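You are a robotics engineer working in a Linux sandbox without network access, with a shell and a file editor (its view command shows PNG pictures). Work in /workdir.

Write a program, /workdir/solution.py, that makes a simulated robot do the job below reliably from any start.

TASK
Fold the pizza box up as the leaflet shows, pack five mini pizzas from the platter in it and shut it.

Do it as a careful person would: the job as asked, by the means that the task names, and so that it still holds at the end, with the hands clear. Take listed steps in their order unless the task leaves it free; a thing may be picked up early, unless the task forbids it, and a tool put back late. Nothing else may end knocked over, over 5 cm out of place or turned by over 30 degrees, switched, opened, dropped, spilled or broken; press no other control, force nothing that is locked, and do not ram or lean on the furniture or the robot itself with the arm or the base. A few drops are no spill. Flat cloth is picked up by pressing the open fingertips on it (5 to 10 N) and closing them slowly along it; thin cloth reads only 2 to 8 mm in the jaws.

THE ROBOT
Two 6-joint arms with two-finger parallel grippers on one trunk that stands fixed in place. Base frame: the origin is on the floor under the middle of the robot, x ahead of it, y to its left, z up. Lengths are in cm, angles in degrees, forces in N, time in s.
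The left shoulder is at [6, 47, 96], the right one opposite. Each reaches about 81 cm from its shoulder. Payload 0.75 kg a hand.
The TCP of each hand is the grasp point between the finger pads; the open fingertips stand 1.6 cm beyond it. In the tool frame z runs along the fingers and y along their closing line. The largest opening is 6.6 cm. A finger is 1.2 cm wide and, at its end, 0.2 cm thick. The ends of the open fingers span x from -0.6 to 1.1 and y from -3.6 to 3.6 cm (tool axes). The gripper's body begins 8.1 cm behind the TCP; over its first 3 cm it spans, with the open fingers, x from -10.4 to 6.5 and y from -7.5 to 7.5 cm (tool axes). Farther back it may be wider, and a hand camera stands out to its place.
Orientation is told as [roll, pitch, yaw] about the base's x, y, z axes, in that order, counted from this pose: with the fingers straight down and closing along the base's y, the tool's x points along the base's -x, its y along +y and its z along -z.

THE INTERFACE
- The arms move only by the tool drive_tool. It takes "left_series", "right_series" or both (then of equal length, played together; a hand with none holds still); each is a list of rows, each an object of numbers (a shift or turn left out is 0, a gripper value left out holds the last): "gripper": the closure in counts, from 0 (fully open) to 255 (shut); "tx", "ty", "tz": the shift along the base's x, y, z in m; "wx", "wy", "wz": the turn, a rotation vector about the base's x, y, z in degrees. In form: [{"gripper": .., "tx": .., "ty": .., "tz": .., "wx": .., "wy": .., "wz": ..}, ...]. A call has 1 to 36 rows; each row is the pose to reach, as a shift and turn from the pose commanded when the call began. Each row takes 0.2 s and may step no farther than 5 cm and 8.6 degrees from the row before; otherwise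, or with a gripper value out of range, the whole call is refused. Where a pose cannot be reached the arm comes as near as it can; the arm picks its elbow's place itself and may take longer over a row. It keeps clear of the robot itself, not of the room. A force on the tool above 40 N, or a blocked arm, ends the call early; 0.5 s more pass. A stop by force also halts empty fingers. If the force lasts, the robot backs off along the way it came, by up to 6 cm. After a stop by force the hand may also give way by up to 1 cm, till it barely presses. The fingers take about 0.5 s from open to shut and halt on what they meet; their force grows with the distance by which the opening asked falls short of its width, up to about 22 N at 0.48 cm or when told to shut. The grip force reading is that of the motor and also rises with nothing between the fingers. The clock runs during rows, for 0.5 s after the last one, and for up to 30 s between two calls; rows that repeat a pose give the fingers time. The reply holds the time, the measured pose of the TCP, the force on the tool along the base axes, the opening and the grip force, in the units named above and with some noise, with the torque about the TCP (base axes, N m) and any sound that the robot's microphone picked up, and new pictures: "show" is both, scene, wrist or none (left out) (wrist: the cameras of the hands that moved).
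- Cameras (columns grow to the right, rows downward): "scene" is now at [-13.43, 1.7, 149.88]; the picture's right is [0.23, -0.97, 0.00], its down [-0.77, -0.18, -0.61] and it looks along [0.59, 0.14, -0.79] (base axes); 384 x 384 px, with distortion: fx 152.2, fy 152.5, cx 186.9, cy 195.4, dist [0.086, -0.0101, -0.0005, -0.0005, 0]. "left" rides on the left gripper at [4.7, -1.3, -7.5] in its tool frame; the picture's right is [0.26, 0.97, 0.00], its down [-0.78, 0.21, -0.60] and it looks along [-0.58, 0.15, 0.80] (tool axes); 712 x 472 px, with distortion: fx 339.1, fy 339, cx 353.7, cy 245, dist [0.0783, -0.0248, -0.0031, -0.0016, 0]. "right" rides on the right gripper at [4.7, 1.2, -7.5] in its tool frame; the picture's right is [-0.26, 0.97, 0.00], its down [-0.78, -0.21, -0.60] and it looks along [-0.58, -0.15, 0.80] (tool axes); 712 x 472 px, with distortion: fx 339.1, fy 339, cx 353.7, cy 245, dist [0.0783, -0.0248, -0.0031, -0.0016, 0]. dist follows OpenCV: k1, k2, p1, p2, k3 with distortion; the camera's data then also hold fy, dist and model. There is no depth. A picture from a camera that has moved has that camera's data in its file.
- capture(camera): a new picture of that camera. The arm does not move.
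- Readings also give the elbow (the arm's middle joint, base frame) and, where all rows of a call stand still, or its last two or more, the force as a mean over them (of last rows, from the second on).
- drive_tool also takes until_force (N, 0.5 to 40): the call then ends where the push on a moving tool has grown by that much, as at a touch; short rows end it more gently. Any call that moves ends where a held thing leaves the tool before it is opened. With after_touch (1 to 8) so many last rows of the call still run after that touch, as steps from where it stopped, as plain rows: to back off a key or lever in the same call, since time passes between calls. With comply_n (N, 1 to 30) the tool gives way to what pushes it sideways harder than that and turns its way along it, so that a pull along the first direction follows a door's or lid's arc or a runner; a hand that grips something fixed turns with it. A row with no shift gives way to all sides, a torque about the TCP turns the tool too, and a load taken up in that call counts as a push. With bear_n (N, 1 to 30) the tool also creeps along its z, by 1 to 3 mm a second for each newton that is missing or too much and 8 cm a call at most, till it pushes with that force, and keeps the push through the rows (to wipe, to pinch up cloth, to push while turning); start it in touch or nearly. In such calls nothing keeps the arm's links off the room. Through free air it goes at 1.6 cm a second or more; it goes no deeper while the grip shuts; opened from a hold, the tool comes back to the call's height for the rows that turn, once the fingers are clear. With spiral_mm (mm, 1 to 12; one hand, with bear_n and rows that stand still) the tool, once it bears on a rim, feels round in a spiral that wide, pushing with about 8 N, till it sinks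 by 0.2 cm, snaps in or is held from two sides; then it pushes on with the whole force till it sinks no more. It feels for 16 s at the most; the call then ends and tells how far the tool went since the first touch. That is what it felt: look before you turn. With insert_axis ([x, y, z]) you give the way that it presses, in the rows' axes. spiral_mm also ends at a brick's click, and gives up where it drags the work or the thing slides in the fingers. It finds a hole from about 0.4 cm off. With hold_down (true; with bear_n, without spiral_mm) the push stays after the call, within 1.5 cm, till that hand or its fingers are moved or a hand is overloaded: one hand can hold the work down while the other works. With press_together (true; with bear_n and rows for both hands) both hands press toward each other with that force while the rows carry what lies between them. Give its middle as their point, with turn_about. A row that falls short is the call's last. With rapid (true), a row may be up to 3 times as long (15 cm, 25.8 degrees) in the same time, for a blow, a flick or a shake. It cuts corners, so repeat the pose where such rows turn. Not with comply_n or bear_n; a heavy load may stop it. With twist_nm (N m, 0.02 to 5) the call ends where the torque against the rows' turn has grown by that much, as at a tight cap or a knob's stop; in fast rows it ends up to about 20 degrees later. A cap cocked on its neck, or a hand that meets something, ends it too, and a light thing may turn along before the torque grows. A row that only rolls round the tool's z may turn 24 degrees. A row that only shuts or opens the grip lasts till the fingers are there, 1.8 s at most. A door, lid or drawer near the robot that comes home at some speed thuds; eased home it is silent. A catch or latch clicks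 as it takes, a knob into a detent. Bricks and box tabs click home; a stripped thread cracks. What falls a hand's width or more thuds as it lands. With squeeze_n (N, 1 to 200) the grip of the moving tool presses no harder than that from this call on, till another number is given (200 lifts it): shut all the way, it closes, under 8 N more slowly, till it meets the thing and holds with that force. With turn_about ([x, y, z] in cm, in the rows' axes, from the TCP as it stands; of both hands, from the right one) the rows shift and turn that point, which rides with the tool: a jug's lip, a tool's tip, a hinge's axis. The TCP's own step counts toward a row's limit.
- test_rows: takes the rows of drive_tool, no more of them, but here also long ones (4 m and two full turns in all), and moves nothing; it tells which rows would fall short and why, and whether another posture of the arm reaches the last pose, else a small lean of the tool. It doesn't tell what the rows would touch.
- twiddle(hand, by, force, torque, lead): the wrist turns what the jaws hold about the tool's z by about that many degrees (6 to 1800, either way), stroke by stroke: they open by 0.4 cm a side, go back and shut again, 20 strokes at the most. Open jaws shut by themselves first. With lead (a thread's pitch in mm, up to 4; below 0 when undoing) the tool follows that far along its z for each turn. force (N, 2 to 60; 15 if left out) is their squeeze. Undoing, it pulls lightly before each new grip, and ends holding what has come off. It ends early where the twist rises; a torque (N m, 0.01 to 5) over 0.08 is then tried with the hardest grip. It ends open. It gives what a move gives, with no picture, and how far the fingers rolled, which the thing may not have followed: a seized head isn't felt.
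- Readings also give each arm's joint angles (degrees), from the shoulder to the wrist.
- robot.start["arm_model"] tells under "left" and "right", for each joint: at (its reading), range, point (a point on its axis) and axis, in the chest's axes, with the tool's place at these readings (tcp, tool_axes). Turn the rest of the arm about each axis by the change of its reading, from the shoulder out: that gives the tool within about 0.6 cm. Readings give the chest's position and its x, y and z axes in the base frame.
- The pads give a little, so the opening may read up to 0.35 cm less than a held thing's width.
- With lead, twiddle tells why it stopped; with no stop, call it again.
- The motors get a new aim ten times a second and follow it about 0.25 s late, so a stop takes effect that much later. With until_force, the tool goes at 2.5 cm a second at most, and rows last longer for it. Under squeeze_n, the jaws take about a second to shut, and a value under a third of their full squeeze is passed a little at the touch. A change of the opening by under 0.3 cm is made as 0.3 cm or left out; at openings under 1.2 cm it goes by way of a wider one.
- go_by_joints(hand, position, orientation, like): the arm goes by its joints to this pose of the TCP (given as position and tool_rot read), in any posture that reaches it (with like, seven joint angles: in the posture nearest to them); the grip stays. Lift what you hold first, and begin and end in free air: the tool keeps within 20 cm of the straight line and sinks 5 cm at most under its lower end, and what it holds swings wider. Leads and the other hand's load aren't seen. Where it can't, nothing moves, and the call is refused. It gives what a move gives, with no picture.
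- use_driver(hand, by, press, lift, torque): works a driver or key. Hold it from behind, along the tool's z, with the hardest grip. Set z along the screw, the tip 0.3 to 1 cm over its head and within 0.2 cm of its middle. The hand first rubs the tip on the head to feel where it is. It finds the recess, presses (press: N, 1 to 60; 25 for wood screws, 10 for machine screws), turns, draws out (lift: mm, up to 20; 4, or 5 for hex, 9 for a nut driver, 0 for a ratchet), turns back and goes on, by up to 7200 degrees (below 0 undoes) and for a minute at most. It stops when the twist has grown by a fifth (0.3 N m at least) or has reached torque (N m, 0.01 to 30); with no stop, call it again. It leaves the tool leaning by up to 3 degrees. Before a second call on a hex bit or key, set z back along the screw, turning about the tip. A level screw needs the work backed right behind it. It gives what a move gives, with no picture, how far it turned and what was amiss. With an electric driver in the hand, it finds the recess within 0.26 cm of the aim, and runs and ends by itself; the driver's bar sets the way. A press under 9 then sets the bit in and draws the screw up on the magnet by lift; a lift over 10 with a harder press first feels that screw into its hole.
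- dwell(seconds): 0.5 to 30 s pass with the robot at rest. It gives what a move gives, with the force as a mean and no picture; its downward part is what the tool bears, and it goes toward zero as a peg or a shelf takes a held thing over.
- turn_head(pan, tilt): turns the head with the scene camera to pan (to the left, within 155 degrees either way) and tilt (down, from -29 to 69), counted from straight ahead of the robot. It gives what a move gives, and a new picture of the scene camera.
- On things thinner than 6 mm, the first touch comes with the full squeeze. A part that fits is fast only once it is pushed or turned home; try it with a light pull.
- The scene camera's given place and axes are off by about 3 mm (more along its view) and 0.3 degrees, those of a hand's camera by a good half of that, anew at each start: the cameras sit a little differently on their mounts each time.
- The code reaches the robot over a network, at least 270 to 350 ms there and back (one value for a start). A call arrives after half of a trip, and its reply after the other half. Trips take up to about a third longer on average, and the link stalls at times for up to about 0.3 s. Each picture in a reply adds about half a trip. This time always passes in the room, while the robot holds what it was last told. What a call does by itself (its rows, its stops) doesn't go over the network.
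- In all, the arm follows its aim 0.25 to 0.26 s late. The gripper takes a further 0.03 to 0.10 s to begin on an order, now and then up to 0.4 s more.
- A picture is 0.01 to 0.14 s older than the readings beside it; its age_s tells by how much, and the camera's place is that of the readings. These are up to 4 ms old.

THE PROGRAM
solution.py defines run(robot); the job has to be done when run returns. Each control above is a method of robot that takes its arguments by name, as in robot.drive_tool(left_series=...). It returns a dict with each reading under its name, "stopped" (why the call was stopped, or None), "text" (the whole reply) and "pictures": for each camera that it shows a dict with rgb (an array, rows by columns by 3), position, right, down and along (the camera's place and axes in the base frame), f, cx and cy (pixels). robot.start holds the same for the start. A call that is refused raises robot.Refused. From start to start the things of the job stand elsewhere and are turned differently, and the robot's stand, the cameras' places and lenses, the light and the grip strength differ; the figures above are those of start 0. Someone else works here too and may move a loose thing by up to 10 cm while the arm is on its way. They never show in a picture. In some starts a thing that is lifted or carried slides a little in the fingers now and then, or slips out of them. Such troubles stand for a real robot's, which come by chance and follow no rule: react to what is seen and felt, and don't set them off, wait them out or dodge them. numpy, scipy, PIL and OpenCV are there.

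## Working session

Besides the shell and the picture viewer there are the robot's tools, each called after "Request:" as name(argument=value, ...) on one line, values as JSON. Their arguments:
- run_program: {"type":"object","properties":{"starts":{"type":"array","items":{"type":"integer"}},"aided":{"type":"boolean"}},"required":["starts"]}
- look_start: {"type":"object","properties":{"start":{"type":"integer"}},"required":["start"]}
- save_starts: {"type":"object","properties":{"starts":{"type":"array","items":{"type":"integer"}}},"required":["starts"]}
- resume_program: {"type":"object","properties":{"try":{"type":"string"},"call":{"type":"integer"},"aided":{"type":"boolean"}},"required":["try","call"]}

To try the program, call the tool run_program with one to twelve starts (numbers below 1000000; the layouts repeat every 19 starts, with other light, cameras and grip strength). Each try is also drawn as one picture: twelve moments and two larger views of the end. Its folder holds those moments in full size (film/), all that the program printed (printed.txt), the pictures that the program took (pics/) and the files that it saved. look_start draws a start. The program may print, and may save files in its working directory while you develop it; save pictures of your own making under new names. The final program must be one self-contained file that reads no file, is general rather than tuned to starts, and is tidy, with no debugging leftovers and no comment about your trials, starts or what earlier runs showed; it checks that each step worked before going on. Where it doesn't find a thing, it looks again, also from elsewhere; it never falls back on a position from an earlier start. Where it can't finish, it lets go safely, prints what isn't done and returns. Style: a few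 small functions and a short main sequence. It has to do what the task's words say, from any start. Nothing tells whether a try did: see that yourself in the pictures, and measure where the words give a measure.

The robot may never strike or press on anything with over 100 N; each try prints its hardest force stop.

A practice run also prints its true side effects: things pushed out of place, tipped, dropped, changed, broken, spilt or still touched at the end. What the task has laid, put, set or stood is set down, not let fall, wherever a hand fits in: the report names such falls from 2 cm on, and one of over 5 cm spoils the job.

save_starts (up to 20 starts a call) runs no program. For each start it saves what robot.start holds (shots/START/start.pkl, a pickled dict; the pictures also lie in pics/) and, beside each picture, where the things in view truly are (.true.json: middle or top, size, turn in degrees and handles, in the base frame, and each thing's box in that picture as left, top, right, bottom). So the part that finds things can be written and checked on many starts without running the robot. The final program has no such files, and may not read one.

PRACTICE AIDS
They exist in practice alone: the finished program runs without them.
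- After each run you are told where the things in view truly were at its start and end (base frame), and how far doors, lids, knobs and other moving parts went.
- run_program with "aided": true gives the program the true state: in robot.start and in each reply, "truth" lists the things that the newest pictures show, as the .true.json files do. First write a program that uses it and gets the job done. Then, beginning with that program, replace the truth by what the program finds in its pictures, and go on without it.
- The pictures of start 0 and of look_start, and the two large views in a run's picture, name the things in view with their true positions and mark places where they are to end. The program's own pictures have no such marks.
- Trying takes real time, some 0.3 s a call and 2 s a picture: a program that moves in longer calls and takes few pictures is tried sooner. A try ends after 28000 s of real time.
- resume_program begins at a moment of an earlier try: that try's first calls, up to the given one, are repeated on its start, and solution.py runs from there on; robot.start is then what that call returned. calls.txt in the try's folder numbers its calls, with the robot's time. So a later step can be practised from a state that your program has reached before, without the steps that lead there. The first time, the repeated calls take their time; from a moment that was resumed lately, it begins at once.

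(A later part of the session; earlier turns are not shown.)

```bash
cd /workdir; ls; wc -l src/*; cat src/d_bench.py
```

```text
dev
pics
runs
shots
solution.py
src
start0
tmp
  301 src/a_arm.py
  379 src/b_see.py
  352 src/c_moves.py
  422 src/d_bench.py
  296 src/e_job.py
 1750 total
# ---------------------------------------------------------------- the robot at the table

HEAD_AIMS = (5, 55), (-20, 58), (30, 58)
MIDDLE = np.array([0, 8.0, 0])
NEAREST_X, FARTHEST_X = 27.0, 64.5
DRAG_FORCE = 11
SHOVES = ('wing+', (13.15, 28), -12), ('front', (-9.25, -18.3), 24), ('flap', (8.4, 35.6), -7)


class Bench:
    """Does movements, and keeps its idea of the box up to date."""

    def __init__(self, robot):
        self.robot, self.rig = robot, Rig(robot)
        self.left, self.right = self.rig.arms
        self.box, self.home, self.guesses = Box([40, 10, TABLE], 0), None, [{}]
        self.platter = self.platter_home = None
        self.todo, self.firmness, self.drag_force = {arm: [] for arm in self.rig.arms}, 1.0, DRAG_FORCE

    def other(self, arm):
        return self.left if arm is self.right else self.right

    def azimuth(self, arm, point):
        """The direction from a shoulder to a point, both in the box's axes."""
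        return heading(point - self.box.local(arm.shoulder))

    def upright(self, arm, point):
        """Tool axes for pressing on a point, the best first. Near the shoulder the fingers lean back, as they would wedge otherwise."""
        near = np.linalg.norm(flat(point - self.box.local(arm.shoulder))) < 42
        return (pointing(self.azimuth(arm, point), tilt) for tilt in ((-15, -5, 5) if near else (8, 14, 21, 28, 35)))

    def plan(self, arm, stages):
        p, axes, gap, _ = self.box.hand(stages[0][0][0])
        plans, row = [], (arm.solve(p, axes), gap, NO_PUSH)
        for poses, step, turn, options in stages:
            poses = [(p, axes, gap, push * self.firmness) for p, axes, gap, push in map(self.box.hand, poses)]
            plans.append((arm.line(row, poses, step, turn), options))
            row = plans[-1][0][-1]
        return plans

    def begin(self, arm, movements):
        """Fly to the start of the first of these movements that the arm can follow to its end, clear of the other arm."""
        self.finish(arm)
        for stages in movements:
            try:
                plans = self.plan(arm, stages)
            except OutOfReach:
                continue
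            first = plans[0][0]
            if arm.clearance(first, self.other(arm)) > 1.3:
                self.rig.fly(arm, *first[0][:2])
                self.todo[arm] = plans
                return
        raise OutOfReach("out of the %s hand's reach" % arm.name)

    def go_on(self, arm, count=1):
        """Play the next stages of the arm's movement."""
        for _ in range(count):
            plan, options = self.todo[arm].pop(0)
            reply = self.rig.play(arm, plan, **options)
        return reply

    def repeat(self, arm, done, tries=4):
        """Play the next stage again and again; gives whether it had its effect."""
        plan, options = self.todo[arm].pop(0)
        return any(self.rig.play(arm, plan, **options) and done() for _ in range(tries))

    def go_until(self, arm, done):
        """Play no more stages than it takes, and then the last one."""
        for _ in self.todo[arm][:-1]:
            if not done():
                self.go_on(arm)
        del self.todo[arm][:-1]
        self.finish(arm)

    def finish(self, arm):
        return self.go_on(arm, len(self.todo[arm])) if self.todo[arm] else None

    def do(self, arm, movements):
        self.begin(arm, movements)
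        return self.finish(arm)

    def hold(self, arm, v, force, tilt):
        """Hold the base down with one hand, until that hand is given something else to do."""
        point = np.array([0, v, CARD])
        if not self.todo[arm]:
            self.begin(arm, (pressing(point, pointing(self.azimuth(arm, point) + 10 * arm.sign, tilt + more), force) for more in (0, 5, 10, 15)))
            self.go_on(arm)

    def park(self, *arms):
        for arm in arms:
            self.finish(arm)
            q = arm.solve(np.array([30, -32 * arm.sign, 102]), DOWN)
            if np.abs(q - arm.goal).max() > 0.1 or arm.adrift:
                self.rig.fly(arm, q, OPEN)

    def let_go(self):
        """Give up the present movements: loosen both grips and lift the hands straight up."""
        for arm in self.rig.arms:
            self.todo[arm], (p, axes) = [], arm.pose(arm.goal)
            gap = min(arm.width + 1.3 * (arm.width > 0.1), OPEN)
            lifts = [0.3] * 4 + list(steps(0.3, max(TABLE + 15 - p[2], 1), 3))
            for count in range(len(lifts), 0, -1):
                try:
                    plan = arm.line((arm.goal, gap, NO_PUSH), [(p + UP * h, axes, gap, NO_PUSH) for h in lifts[:count]], 1.5)
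                    self.rig.play(arm, plan, squeeze_n=200)
                    break
                except Trouble:
                    continue

    def photograph(self, arm, poses):
        """A picture of the hand camera from the first of these poses that the arm reaches."""
        return self.do(arm, ([stage(p, show='wrist')] for p in poses))['pictures'][arm.name]

    def view(self, arm, target, distance, tilt, azimuth):
        """A view of a point of the box, just ahead of the fingertips."""
        picture = self.photograph(arm, (pose(target, pointing(azimuth, tilt + more), [-2, 0, distance], OPEN) for more in (0, 7, -7, 14, -14, 21)))
        return View(picture, *arm.camera(picture, arm.q))

    def overview(self, attempt=0):
        """A view of the whole table from the head."""
        pan, tilt = HEAD_AIMS[attempt % len(HEAD_AIMS)]
        picture = self.robot.turn_head(pan=pan, tilt=tilt)['pictures']['scene']
        return View(picture, *camera_of(picture))

    def expect(self, *guesses):
        """Note how creases may be after the next movement: each guess gives for some a likely, lowest and highest angle."""
        self.guesses = guesses

    def guessed(self, guess):
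        return self.box.but(angles={name: likely for name, (likely, _, _) in guess.items()})

    def look(self, arm, target, distance=18, tilt=20, facing=None):
        """Measure the box's place with a hand camera. Creases that may have moved get a further view, from aside or facing this way."""
        target = np.array(target, float)
        azimuth = self.azimuth(arm, target)
        further = (distance + 4, tilt - 12, azimuth + 40 * arm.sign) if facing is None else (16, 5, facing)
        views = [self.view(arm, target, *further)] if any(self.guesses) else []
        for farther, aside in ((0, 0), (7, -20), (7, 20)):
            views.append(self.view(arm, target, distance + farther, tilt, azimuth + aside * arm.sign))
            fits = [track(views, self.guessed(guess), {name: angles[1:] for name, angles in guess.items()}) for guess in self.guesses]
            fit = max(fits, key=Fit.evidence)
            if fit.good:
                self.box, self.guesses = fit.box, [{}]
                return views[-1]
        raise Trouble('the box is not where it was')

    def search(self, turn, within):
        """Find the box roughly with the head camera, turned and shifted by no more than this."""
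        self.park(*self.rig.arms)
        for attempt in range(len(HEAD_AIMS)):
            view = self.overview(attempt)
            shapes = [self.guessed(guess).but(turn=a) for guess in self.guesses for a in np.arange(-turn, turn, 3)]
            box = find_shape(card_map(view), view.eye, shapes, within, 0.4)
            if box:
                self.box = Box(box.place, box.yaw, self.box.angles)
                return view
        raise Trouble('the box is nowhere to be seen')

    def find_platter(self):
        """Find the platter with the head camera; gives the places where the table is free for it."""
        self.park(*self.rig.arms)
        for attempt in range(len(HEAD_AIMS)):
            view = self.overview(attempt)
            seen = card_map(view) * ~covers(self.box, view.eye, CELLS, 1)
            self.platter = find_shape(seen, view.eye, [Platter([50, -12, TABLE + 0.5], a) for a in range(0, 180, 3)], 32, 1.0)
            if self.platter:
                return GRID[(seen < 0) | covers(self.platter, view.eye, CELLS, 2.5)]
        raise Trouble('the platter is nowhere to be seen')

    def off_home(self):
        """The shift, in the box's axes, and the turn that would bring the box to its place."""
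        return flat(self.box.local(self.home.world(MIDDLE)) - MIDDLE), wrapped(self.home.yaw - self.box.yaw)

    def at_home(self, distance, angle):
        shift, turn = self.off_home()
        return np.linalg.norm(shift) <= distance and abs(turn) <= angle

    def slide(self, shift):
        """Shift the box with a hand that presses on its base or, if that lies too near the robot, on its lid.

        If the box stays behind, the next slide presses harder.
        """
        arm = self.left if self.box.angles['back'] < 8 else self.right
        spots = [flat((0, v)) for v in ((1, 8, 12, 17, 22) if arm is self.left else (-2,))]
        spot = max(spots, key=lambda spot: min(self.box.world(spot)[0], self.box.world(spot + shift)[0], NEAREST_X))
        self.park(self.other(arm))
        self.do(arm, (dragging(spot, spot + shift + unit(shift), axes, self.drag_force) for axes in self.upright(arm, spot + shift / 3)))
        self.box, self.drag_force = self.box.but(self.box.axes @ shift), min(self.drag_force + 5, 21)
        self.look(arm, spot, 22)
        self.drag_force = DRAG_FORCE

    def push(self, arm, face, shift):
        """Push a thing straight on with the open fingertips, at a point of its face; both are given in the base frame."""
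        path = self.box.local(np.array([face - unit(shift) * 2, face + shift]))
        self.do(arm, (shoving(path, pointing(heading(shift) - self.box.yaw, tilt), OPEN, 0) for tilt in (20, 30, 42, 50)))

    def shoves(self, turn):
        """The ways to turn the box by drawing an edge toward a shoulder: the arm, the fingertips' path and the box afterwards."""
        for name, (u, v), pivot_v in SHOVES:
            edge, pivot, out = flat((u * np.sign(turn), v)), flat((0, pivot_v)), ACROSS * np.sign(u * turn)
            path = [edge + out * 1.8] + [pivot + rz(np.radians(a)) @ (edge - pivot) for a in np.linspace(0, turn, 5)]
            for arm in sorted(self.rig.arms, key=lambda arm: np.linalg.norm(self.box.local(arm.shoulder) - edge)):
                if arm.error.any() and self.box.angles[name] <= 10 and unit(flat(self.box.local(arm.shoulder) - edge)) @ out < 0.15:
                    yield arm, np.array(path), self.box.but(self.box.axes @ (pivot - rz(np.radians(turn)) @ pivot), turn)

    def swing(self, arm, path, after):
        self.park(self.other(arm))
        self.do(arm, (shoving(path, pointing(self.azimuth(arm, path[1]), tilt)) for tilt in (5, 15, 25, 35)))
        self.box = after
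        self.look(arm, MIDDLE, 22)

    def nudge_home(self, angle):
        shift, turn = self.off_home()
        if abs(turn) > angle and np.linalg.norm(shift) <= 6:
            for arm, path, after in self.shoves(np.clip(turn, -16, 16)):
                if all(NEAREST_X <= x <= FARTHEST_X for x, _, _ in self.box.world(path)):
                    return self.swing(arm, path, after)
        self.slide(shift)

    def move_box(self, home, distance, angle):
        """Give the box a new place and bring it there."""
        self.home = home
        self.insist('slide the box into place', lambda: self.at_home(distance, angle), lambda _: self.nudge_home(angle), tries=16, at_home=False)

    def recover(self):
        """Take the hands away and find the box anew; creases that were in doubt stay so."""
        guesses = self.guesses
        self.let_go()
        self.search(45, 16)
        if self.box.angles['back'] < 8:
            self.look(self.left, MIDDLE / 2, 24)
        else:
            self.look(self.right, (0, -4, 2), 26, 35)
        self.park(*self.rig.arms)
        self.guesses = guesses

    def insist(self, aim, done, action, inspect=lambda: None, tries=4, at_home=True):
        """Act and inspect till it has had its effect.

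        A box that has strayed is slid back first. After trouble it is sought anew, and after too much force the hands press less.
        """
        trouble, firmness = None, 1.0
        for attempt in range(tries):
            try:
                if trouble:
                    self.recover()
                    inspect()
                if done():
                    return
                if at_home and not self.at_home(*(1.5, 5) if isinstance(trouble, OutOfReach) else (3, 12)):
                    self.move_box(self.home, 1.2, 5 if self.box.angles['front'] < 10 else 12)
                    self.park(*self.rig.arms)
                trouble, self.firmness = None, firmness
                action(attempt)
                inspect()
            except Trouble as new_trouble:
                trouble, firmness = new_trouble, max(firmness - 0.1 * ('passed its limit' in str(new_trouble)), 0.8)
                print('Trying again to %s: %s' % (aim, trouble))
            self.firmness = 1.0
        if trouble or not done():
            raise Trouble('could not ' + aim)


# ---------------------------------------------------------------- getting ready

SHOTS = (0, 14, 19, 15, 0), (6, 8, 14, 10, 60), (-6, 6, 14, 20, -50), (3, 2, 9, 35, 15), (2, 10, 12, 5, 110), (-3, 10, 16, 25, -20)
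WORK_X, PACK_X, TIGHT_PLACE, TIGHT_TURN = 41.5, 40.5, (39.5, 10.3), 8
CLEAR_X, TRUNK, TURN_Y, TURN_STEP = 57.5, 10.0, 22.0, 16.0
SINK = 0.04


def handy_end(bench, arm):
    """The end of the blank, as the sign of v, that lies toward an arm; the other one if the blank is close to its shoulder."""
    shoulder = flat(bench.box.local(arm.shoulder))
    return np.sign(shoulder[1]) * np.sign(np.linalg.norm(shoulder) - 35)


def take_shots(bench, arm):
    """Pictures of the flat blank with the wrist in many postures."""
    shots, end = [], handy_end(bench, arm)
    for u, v, height, tilt, roll in SHOTS:
        point = np.array([u, v * end, height])
        axes = (pointing(bench.azimuth(arm, point), tilt + more, -roll * arm.sign) for more in (0, 10, 20, 30))
        try:
            picture = bench.photograph(arm, (pose(point, a, np.zeros(3), OPEN) for a in axes))
        except OutOfReach:
            continue
        shots.append((arm, arm.q, picture))
        arm.learn_softness()
    bench.park(arm)
    return shots


def touch_blank(bench, arm):
    """The arm's readings with its fingertips on the flat blank. If they press too hard, the blank is higher than it looked."""
    for height in (0, 0.25, 0.5, 0.75):
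        point = np.array([0, 13 * handy_end(bench, arm), height])
        bench.begin(arm, (pressing(point, axes, 8) for axes in bench.upright(arm, point)))
        try:
            bench.go_on(arm)
        except Trouble:
            bench.let_go()
            continue
        touch = arm, arm.q
        bench.park(arm)
        return touch
    raise Trouble('could not feel the blank')


def fit_arms(arms, sights, touches, box):
    """Set the arms' errors so that all sights and touches of the box agree; gives the box and each sight's misfit."""
    def placed(x):
        return Box(box.place + x[:3], box.yaw + x[3])

    def misfits(x):
        moved = placed(x)
        for arm, error in zip(arms, x[4:].reshape(len(arms), -1)):
            arm.error = error
        for arm, q, picture, fit in sights:
            axes, eye = arm.camera(picture, q)
            turn = rotvec(box.axes @ moved.axes.T @ axes @ fit.views[0].axes.T)
            spread = fit.covariance[:6, :6] + np.diag([np.radians(0.08)] * 3 + [0.04] * 3) ** 2
            yield np.linalg.solve(np.linalg.cholesky(spread), np.r_[turn, box.world(moved.local(eye)) - fit.views[0].eye] - fit.nudges[0])
        for p, axes in (arm.pose(q) for arm, q in touches):
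            yield [(moved.local(p + axes @ lowest(axes, 0))[2] - CARD + SINK) / 0.04]

    size = np.r_[2, 2, 0.4, 6, np.tile(ERROR_SIZE, len(arms))]
    best = least_squares(lambda x: np.concatenate([*misfits(x), x / size]), np.zeros(len(size)), loss='soft_l1', f_scale=2.5,
                         x_scale=size, max_nfev=25).x
    return placed(best), [np.sqrt(np.mean(np.square(miss))) for miss in misfits(best)]


def calibrate(bench, arms):
    """Learn how far the hands truly are from their readings, with the blank as a target."""
    for _ in range(3):
        shots = [shot for arm in arms for shot in take_shots(bench, arm)]
        for camera, reaches in (((4, 1.5), (50, 30, 16, 8, 5, 4)), ((2, 1), (24, 12, 6, 4))):
            sights = [(arm, q, picture, Fit([View(picture, *arm.camera(picture, q))], bench.box, camera, (0.001, 0.001), {}, reaches))
                      for arm, q, picture in shots]
            sights, target = [sight for sight in sights if sight[3].count >= 30], bench.box
            bench.box, misfit = fit_arms(arms, sights, [], target)
        if all(sum(sight[0] is arm and miss < 2 for sight, miss in zip(sights, misfit)) >= 5 for arm in arms):
            bench.box, _ = fit_arms(arms, sights, [touch_blank(bench, arm) for arm in arms], target)
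            return
        bench.search(45, 16)
    raise Trouble('could not get a steady sight of the blank')


def free_place(view, box):
    """A square pose of the blank, as near to the right hand as the platter allows; None if that is not near enough."""
    others = CELLS[(card_map(view) > 0) & ~covers(box, view.eye, CELLS, 2.5)]
    for y in range(6, 18):
        ahead = others - [WORK_X, y, 0]
        if np.sum((np.abs(ahead[:, 0]) < 12) & (ahead[:, 1] > -23.2) & (ahead[:, 1] < 0)) < 6:
            return Box([WORK_X, y, TABLE], 0)
    return None


def platter_aside(bench, goal):
    """Push the platter out of the blank's goal: square to one of its edges, and no farther than the table bears it."""
    def fits(platter):
        return not crowds(goal, platter) and free.query(platter.points(0.5)[:, :2])[0].max() < 1

    def push(_):
        platter = bench.platter
        ways = [(edge, platter.axes @ unit(edge) * distance) for distance in np.arange(1, 26, 0.5)
                for edge in np.vstack([np.diag(Platter.half)[:2], -np.diag(Platter.half)[:2]])]
        edge, shift = next(((edge, shift) for edge, shift in ways if fits(platter.but(shift))), (None, None))
        if shift is None:
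            raise Trouble('no room for the platter')
        bench.push(bench.left, flat(platter.world(-edge)) + UP * (bench.box.place[2] + 0.2), shift)

    free = KDTree(bench.find_platter())
    bench.platter_home = bench.platter
    bench.insist('push the platter aside', lambda: not crowds(goal.but((-1.5, 1.5)), bench.platter), push, bench.find_platter, at_home=False)


def make_room(bench):
    """With the left hand alone, clear a tight place and draw the blank into it. The blank is turned no more than it has to be."""
    goal = Box([*TIGHT_PLACE, TABLE], np.clip(bench.box.yaw, -TIGHT_TURN, TIGHT_TURN))
    calibrate(bench, [bench.left])
    platter_aside(bench, goal)
    bench.move_box(goal.but((-2, 7)), 8, 4)
    bench.move_box(goal, 3, 6)
    bench.park(bench.left)
    return goal


def turn_round(bench):
    """Walk round a blank whose lid lies the wrong way, short of the leaflet and beside the robot's trunk."""
    def corners(box):
        return box.world(np.vstack(OUTLINES) @ np.eye(2, 3))

    def leeway(shove):
        """How far back and ahead the box might be slid before this shove."""
        return NEAREST_X - bench.box.world(shove[1])[:, 0].min(), CLEAR_X - max(corners(box)[:, 0].max() for box in (bench.box, shove[2]))

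    def one_step(_):
        shove = max(bench.shoves(min(-bench.box.yaw % 360, TURN_STEP)), key=lambda shove: np.diff(leeway(shove)), default=None)
        if shove is None:
            raise Trouble('no edge to push on')
        back, ahead = leeway(shove)
        aside = max([TURN_Y - shove[2].world(MIDDLE)[1]] + [TRUNK - y for x, y, _ in corners(shove[2]) if x < TRUNK])
        if back < 1 and -1 < ahead < 6 and -10 < aside < 3:
            bench.swing(*shove)
        else:
            bench.slide(flat((max(ahead - 2, (back + ahead) / 2), aside)) @ bench.box.axes)

    bench.insist('turn the blank round', lambda: abs(bench.box.yaw) < 8, one_step, tries=48, at_home=False)


def lay_out(bench):
    """Find the blank and lay it where both hands can work on it."""
    goal = free_place(bench.search(180, 60), bench.box) or make_room(bench)
    calibrate(bench, bench.rig.arms)
    if abs(bench.box.yaw) > 60:
        turn_round(bench)
    bench.move_box(goal, 1, 3)
    bench.park(*bench.rig.arms)
```

```bash
cd /workdir; cat dev/mock.py; cat dev/mk.sh
```

```text
"""Kinematic mock: runs the job with perfect looks; reports hand-hand clearance and hand-box clearance in flights."""
import sys, pickle, glob, traceback
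sys.path.insert(0,'/workdir/dev')
for _f in sorted(glob.glob('/workdir/src/[a-e]_*.py')): exec(compile(open(_f).read(),_f,'exec'))
import os
if os.environ.get('EXTRA'):
    SHORT={}; _ab=str; exec(open(os.environ['EXTRA']).read())
np.set_printoptions(precision=1,suppress=True,linewidth=200)
def hand_balls(s, gap):
    B = [(0.3, k * (gap / 2 + y), z, r) for k in (-1, 1) for y, z, r in ((0.15, 1.1, 0.5), (0.4, 0, 0.8), (0.7, -1.6, 1.15), (0.9, -3.6, 1.7), (0.7, -6.0, 2.3))]
    B += [(0, y, -9.5, 2.4) for y in (-5.8, -3, 0, 3, 5.8)] + [(0, 0, z, 3.3) for z in (-12.5, -16, -20)]
    B += [(-8.0, 0, -11.3, 3.0), (-4.5, 0, -12.3, 1.6), (5.2, 1.2 * s, -8.3, 1.5), (3, 1.0 * s, -9.5, 1.3)]
    return np.array(B)
def arm_balls(arm, q, gap):
    p, R, _, pt = arm.chain(q); B = hand_balls(arm.sign, gap)
    fore = pt[3] + (pt[2] - pt[3]) * np.linspace(0.1, 1, 8)[:, None]
    return np.vstack([np.c_[p + B[:, :3] @ R.T, B[:, 3]], np.c_[fore, np.full(8, 3.0)]])
def apart(A, B):
    return (np.linalg.norm(A[:, None, :3] - B[None, :, :3], axis=2) - A[:, None, 3] - B[None, :, 3]).min()
def box_clear(box, B):
    best=(99,None)
    for i,(turn,shift) in enumerate(zip(*box.frames())):
        l=(B[:,:3]-shift)@turn
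        out=np.maximum((l[:,:2]@OUTWARD[i].T-(OUTLINES[i]*OUTWARD[i]).sum(1)).max(1),0)
        d=np.hypot(out,l[:,2])-B[:,3]-0.15
        if d.min()<best[0]: best=(d.min(),NAMES[i]+'/%d'%d.argmin())
    return best
class Refused(Exception): pass
class Fake:
    Refused=Refused
    def __init__(s,start):
        s.start=start; s.arms={n:Arm(n,start) for n in ('left','right')}
        s.q={n:a.q.copy() for n,a in s.arms.items()}; s.cmd={n:a.command for n,a in s.arms.items()}; s.gap={n:6.6 for n in s.arms}
        s.clock=0; s.calls=0; s.trace=[]; s.pics=0
    def reply(s,show=None):
        r={'stopped':None,'text':'heard: click, click','pictures':{c:None for c in ('left','right','scene')}}
        s.calls+=1; s.clock+=0.9; s.pics+=bool(show)
        for n,a in s.arms.items():
            p,R=a.forward(s.q[n]); r[n+'_position']=p; r[n+'_tool_rot']=Rotation.from_matrix(R@DOWN).as_euler('xyz',degrees=True)
            r[n+'_ft_force']=np.zeros(3); r[n+'_finger_force']=0; r[n+'_joint angles']=np.insert(np.degrees(s.q[n]),2,0); r[n+'_grip_width']=0.85 if getattr(s,'thin',0) else max(s.gap[n]+0.6,5)
        return r
    def drive_tool(s,show=None,**kw):
        for n,a in s.arms.items():
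            rows=kw.get(n+'_series')
            if not rows: continue
            assert len(rows)<=36
            p0,R0=s.cmd[n]; pp,Rp=p0,R0
            for r in rows:
                p=p0+100*np.array([r['tx'],r['ty'],r['tz']]); R=rotation(np.radians([r['wx'],r['wy'],r['wz']]))@R0
                assert np.linalg.norm(p-pp)<=5 and np.degrees(np.linalg.norm(rotvec(R@Rp.T)))<=8.6
                pp,Rp=p,R; s.gap[n]=OPEN*(1-r['gripper']/255)
                q=a.inverse(p,R,s.q[n])
                if q is None: print('   !! command out of reach',n,p); continue
                real=s.bench.rig.arms[n=='right']
                s.q[n]=q-real.lead(q)-real.strain(q,real.push)*0
            s.cmd[n]=(p,R)
        s.clock+=0.2*max(len(kw.get(n+'_series') or []) for n in s.arms)
        return s.reply(show)
    def go_by_joints(s,hand,position,orientation,like):
        R=Rotation.from_euler('xyz',orientation,degrees=True).as_matrix()@DOWN; s.cmd[hand]=(np.array(position),R)
        q=s.arms[hand].inverse(np.array(position),R,np.radians(np.delete(like,2))); d=np.abs(q-s.q[hand]).max()
        if d>0.2: print('   go_by_joints big',hand,np.degrees(q-s.q[hand]))
        s.q[hand]=q-s.bench.rig.arms[hand=='right'].lead(q)
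        return s.reply()
    def dwell(s,**kw): return s.reply()
    def turn_head(s,**kw): return s.reply(True)
def main(n,verbose=True,jitter=(0,0,0)):
    global other_things, View, calibrate, free_place, find_box, pizzas_in_box, next_pizza, close_sight
    start=pickle.load(open('/workdir/shots/%d/start.pkl'%n,'rb'))
    import json
    things=json.load(open('/workdir/shots/%d/pics/000_scene.true.json'%n))['things']
    tb=[t for t in things if t['name']=='pizza box'][0]; pizzas=[np.array(t['centre']) for t in things if t['name']=='mini pizza']
    for c in ('left','right'):
        for t in json.load(open('/workdir/shots/%d/pics/000_%s.true.json'%(n,c)))['things']:
            if t['name']=='mini pizza' and all(np.linalg.norm(p-t['centre'])>1 for p in pizzas): pizzas.append(np.array(t['centre']))
    start['truth']=things
    robot=Fake(start); bench=Bench(robot); robot.bench=bench; packed=[]
    def report(what,flight):
        tr,robot.trace=robot.trace,[]
        if not tr: return
        hh=min(apart(arm_balls(bench.left,q['left'],g['left']),arm_balls(bench.right,q['right'],g['right'])) for _,q,g in tr)
        name=tr[0][0]; arm=bench.rig.arms[name=='right']
        balls=[arm_balls(arm,q[name],g[name]) for _,q,g in tr]
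        bc=min((box_clear(bench.box,B if flight else B[10:]) for B in balls),key=lambda x:x[0])
        low=min((B[(0 if flight else 10):,2]-B[(0 if flight else 10):,3]).min() for B in balls)-74
        deck=min(np.min(np.hypot(np.maximum(B[:,0]-17,0),np.maximum(B[:,2]-83.3,0))-B[:,3]) for B in balls)
        flag=('HANDS ' if hh<1.5 else '')+('BOX ' if bc[0]<(1 if flight else 0.3) else '')+('LOW ' if low<(3 if flight else 1) else '')+('DECK ' if deck<1.5 else '')
        q=np.degrees([t[1][name] for t in tr])
        if verbose or flag: print('  %-5s %-28s rows %3d hands %5.1f box %5.1f %-14s low %4.1f deck %4.1f q5 %4.0f..%4.0f q3>%3.0f %s'%(name,what,len(tr),hh,bc[0],bc[1],low,deck,q[:,4].min(),q[:,4].max(),q[:,2].min(),flag))
    def caller():
        return '/'.join([f.name for f in traceback.extract_stack() if f.filename.endswith(('d_bench.py','e_job.py')) and f.name not in ('<lambda>','insist','do','begin','go_on','finish','photograph','view')][-2:])
    fly0,play0=bench.rig.fly,bench.rig.play; state={'fly':False}
    def fly(arm,q,gap):
        state['fly']=True; fly0(arm,q,gap); state['fly']=False; report('fly '+caller(),True)
    def play(arm,plan,**o):
        for q,g,_ in plan: robot.trace.append((arm.name,{a.name:(q if a is arm else a.goal) for a in bench.rig.arms},{a.name:(g if a is arm else a.gap) for a in bench.rig.arms}))
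        r=play0(arm,plan,**o)
        if not state['fly']: report(caller(),False)
        return r
    bench.rig.fly,bench.rig.play=fly,play
    begin0=bench.begin
    def begin(arm,movements):
        k=[0]
        def counted():
            for m in movements:
                k[0]+=1; yield m
        r=begin0(arm,counted())
        if k[0]>1: print('        (choice %d) %s'%(k[0],caller()))
        return r
    bench.begin=begin
    class View:
        def __init__(s,*a): pass
    Arm.camera=lambda s,p,q:(None,None)
    bench.overview=lambda attempt=0: robot.turn_head()
    def look(arm,target,distance=18,tilt=20,facing=None):
        # the world changes first
        had=any(bench.guesses); bench.box=bench.guessed(bench.guesses[0]); bench.guesses=[{}]
        a=bench.box.angles
        for e in ('back ear+','back ear-'): pass
        target=np.array(target,float)
        if had: bench.view(arm,target,*((distance+4,tilt-12,bench.azimuth(arm,target)+40*arm.sign) if facing is None else (16,5,facing)))
        bench.view(arm,target,distance,tilt,bench.azimuth(arm,target))
    bench.look=look
    find_box=lambda view,boxes,within: Box([*tb['centre'][:2],74],tb['yaw']) if within>50 else bench.box
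    other_things=lambda view,box: np.array([[64.,25,74]]*20)
    def calibrate(bench,arms):
        for arm in arms: take_shots(bench,arm)
    free_place=lambda view,box,x,front,y: Box([x+jitter[0],y+1+jitter[1],74],jitter[2],box.angles)
    def pizzas_in_box(bench):
        t=np.array([-2.5,-2.5,0]); bench.look(bench.right,t,26,10); bench.view(bench.right,t,24,10,bench.azimuth(bench.right,t)+35); return list(packed)
    def next_pizza(bench):
        return bench.box.local(pizzas[len(packed)%len(pizzas)])
    def close_sight(bench,source):
        bench.go_on(bench.right); return source,True
    global aim_at_pizza
    if not hasattr(main,'pack0'): main.pack0=aim_at_pizza
    def aim_at_pizza(bench,target): main.pack0(bench,target); packed.append(target)
    for step in STEPS:
        if verbose: print(step.__name__, 'calls',robot.calls,'clock',round(robot.clock),'pics',robot.pics)
        robot.thin=step.__name__=='roll_front'
        try: step(bench)
        except Trouble as t: print('TROUBLE',n,step.__name__,t); return
    bench.park(*bench.rig.arms)
    print(n,'done calls',robot.calls,'clock',round(robot.clock),'pics',robot.pics,{k:round(v) for k,v in bench.box.angles.items()} if verbose else '')
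if __name__=='__main__':
    if sys.argv[1]=='-v': main(int(sys.argv[2]))
    else:
        for n in sys.argv[1:]: print('start',n); main(int(n),False)
#!/bin/bash
# dev/mk.sh [UNTIL-step|-] [run call step]   |  dev/mk.sh plain
cd /workdir
cat src/[a-e]_*.py > solution.py
[ "$1" = plain ] && exit
U=None; [ -n "$1" ] && [ "$1" != - ] && U="'$1'"
R=None; [ -n "$2" ] && R="('$(ls -d /workdir/runs/$2* | tail -1)', $3, '$4')"
{ echo; cat dev/logrobot.py; echo "LIMIT, UNTIL, RESUME = ${LIMIT:-4500}, $U, $R"; cat dev/harness.py; [ -n "$EXTRA" ] && cat $EXTRA; } >> solution.py
python3 -c "import solution" && echo built
```

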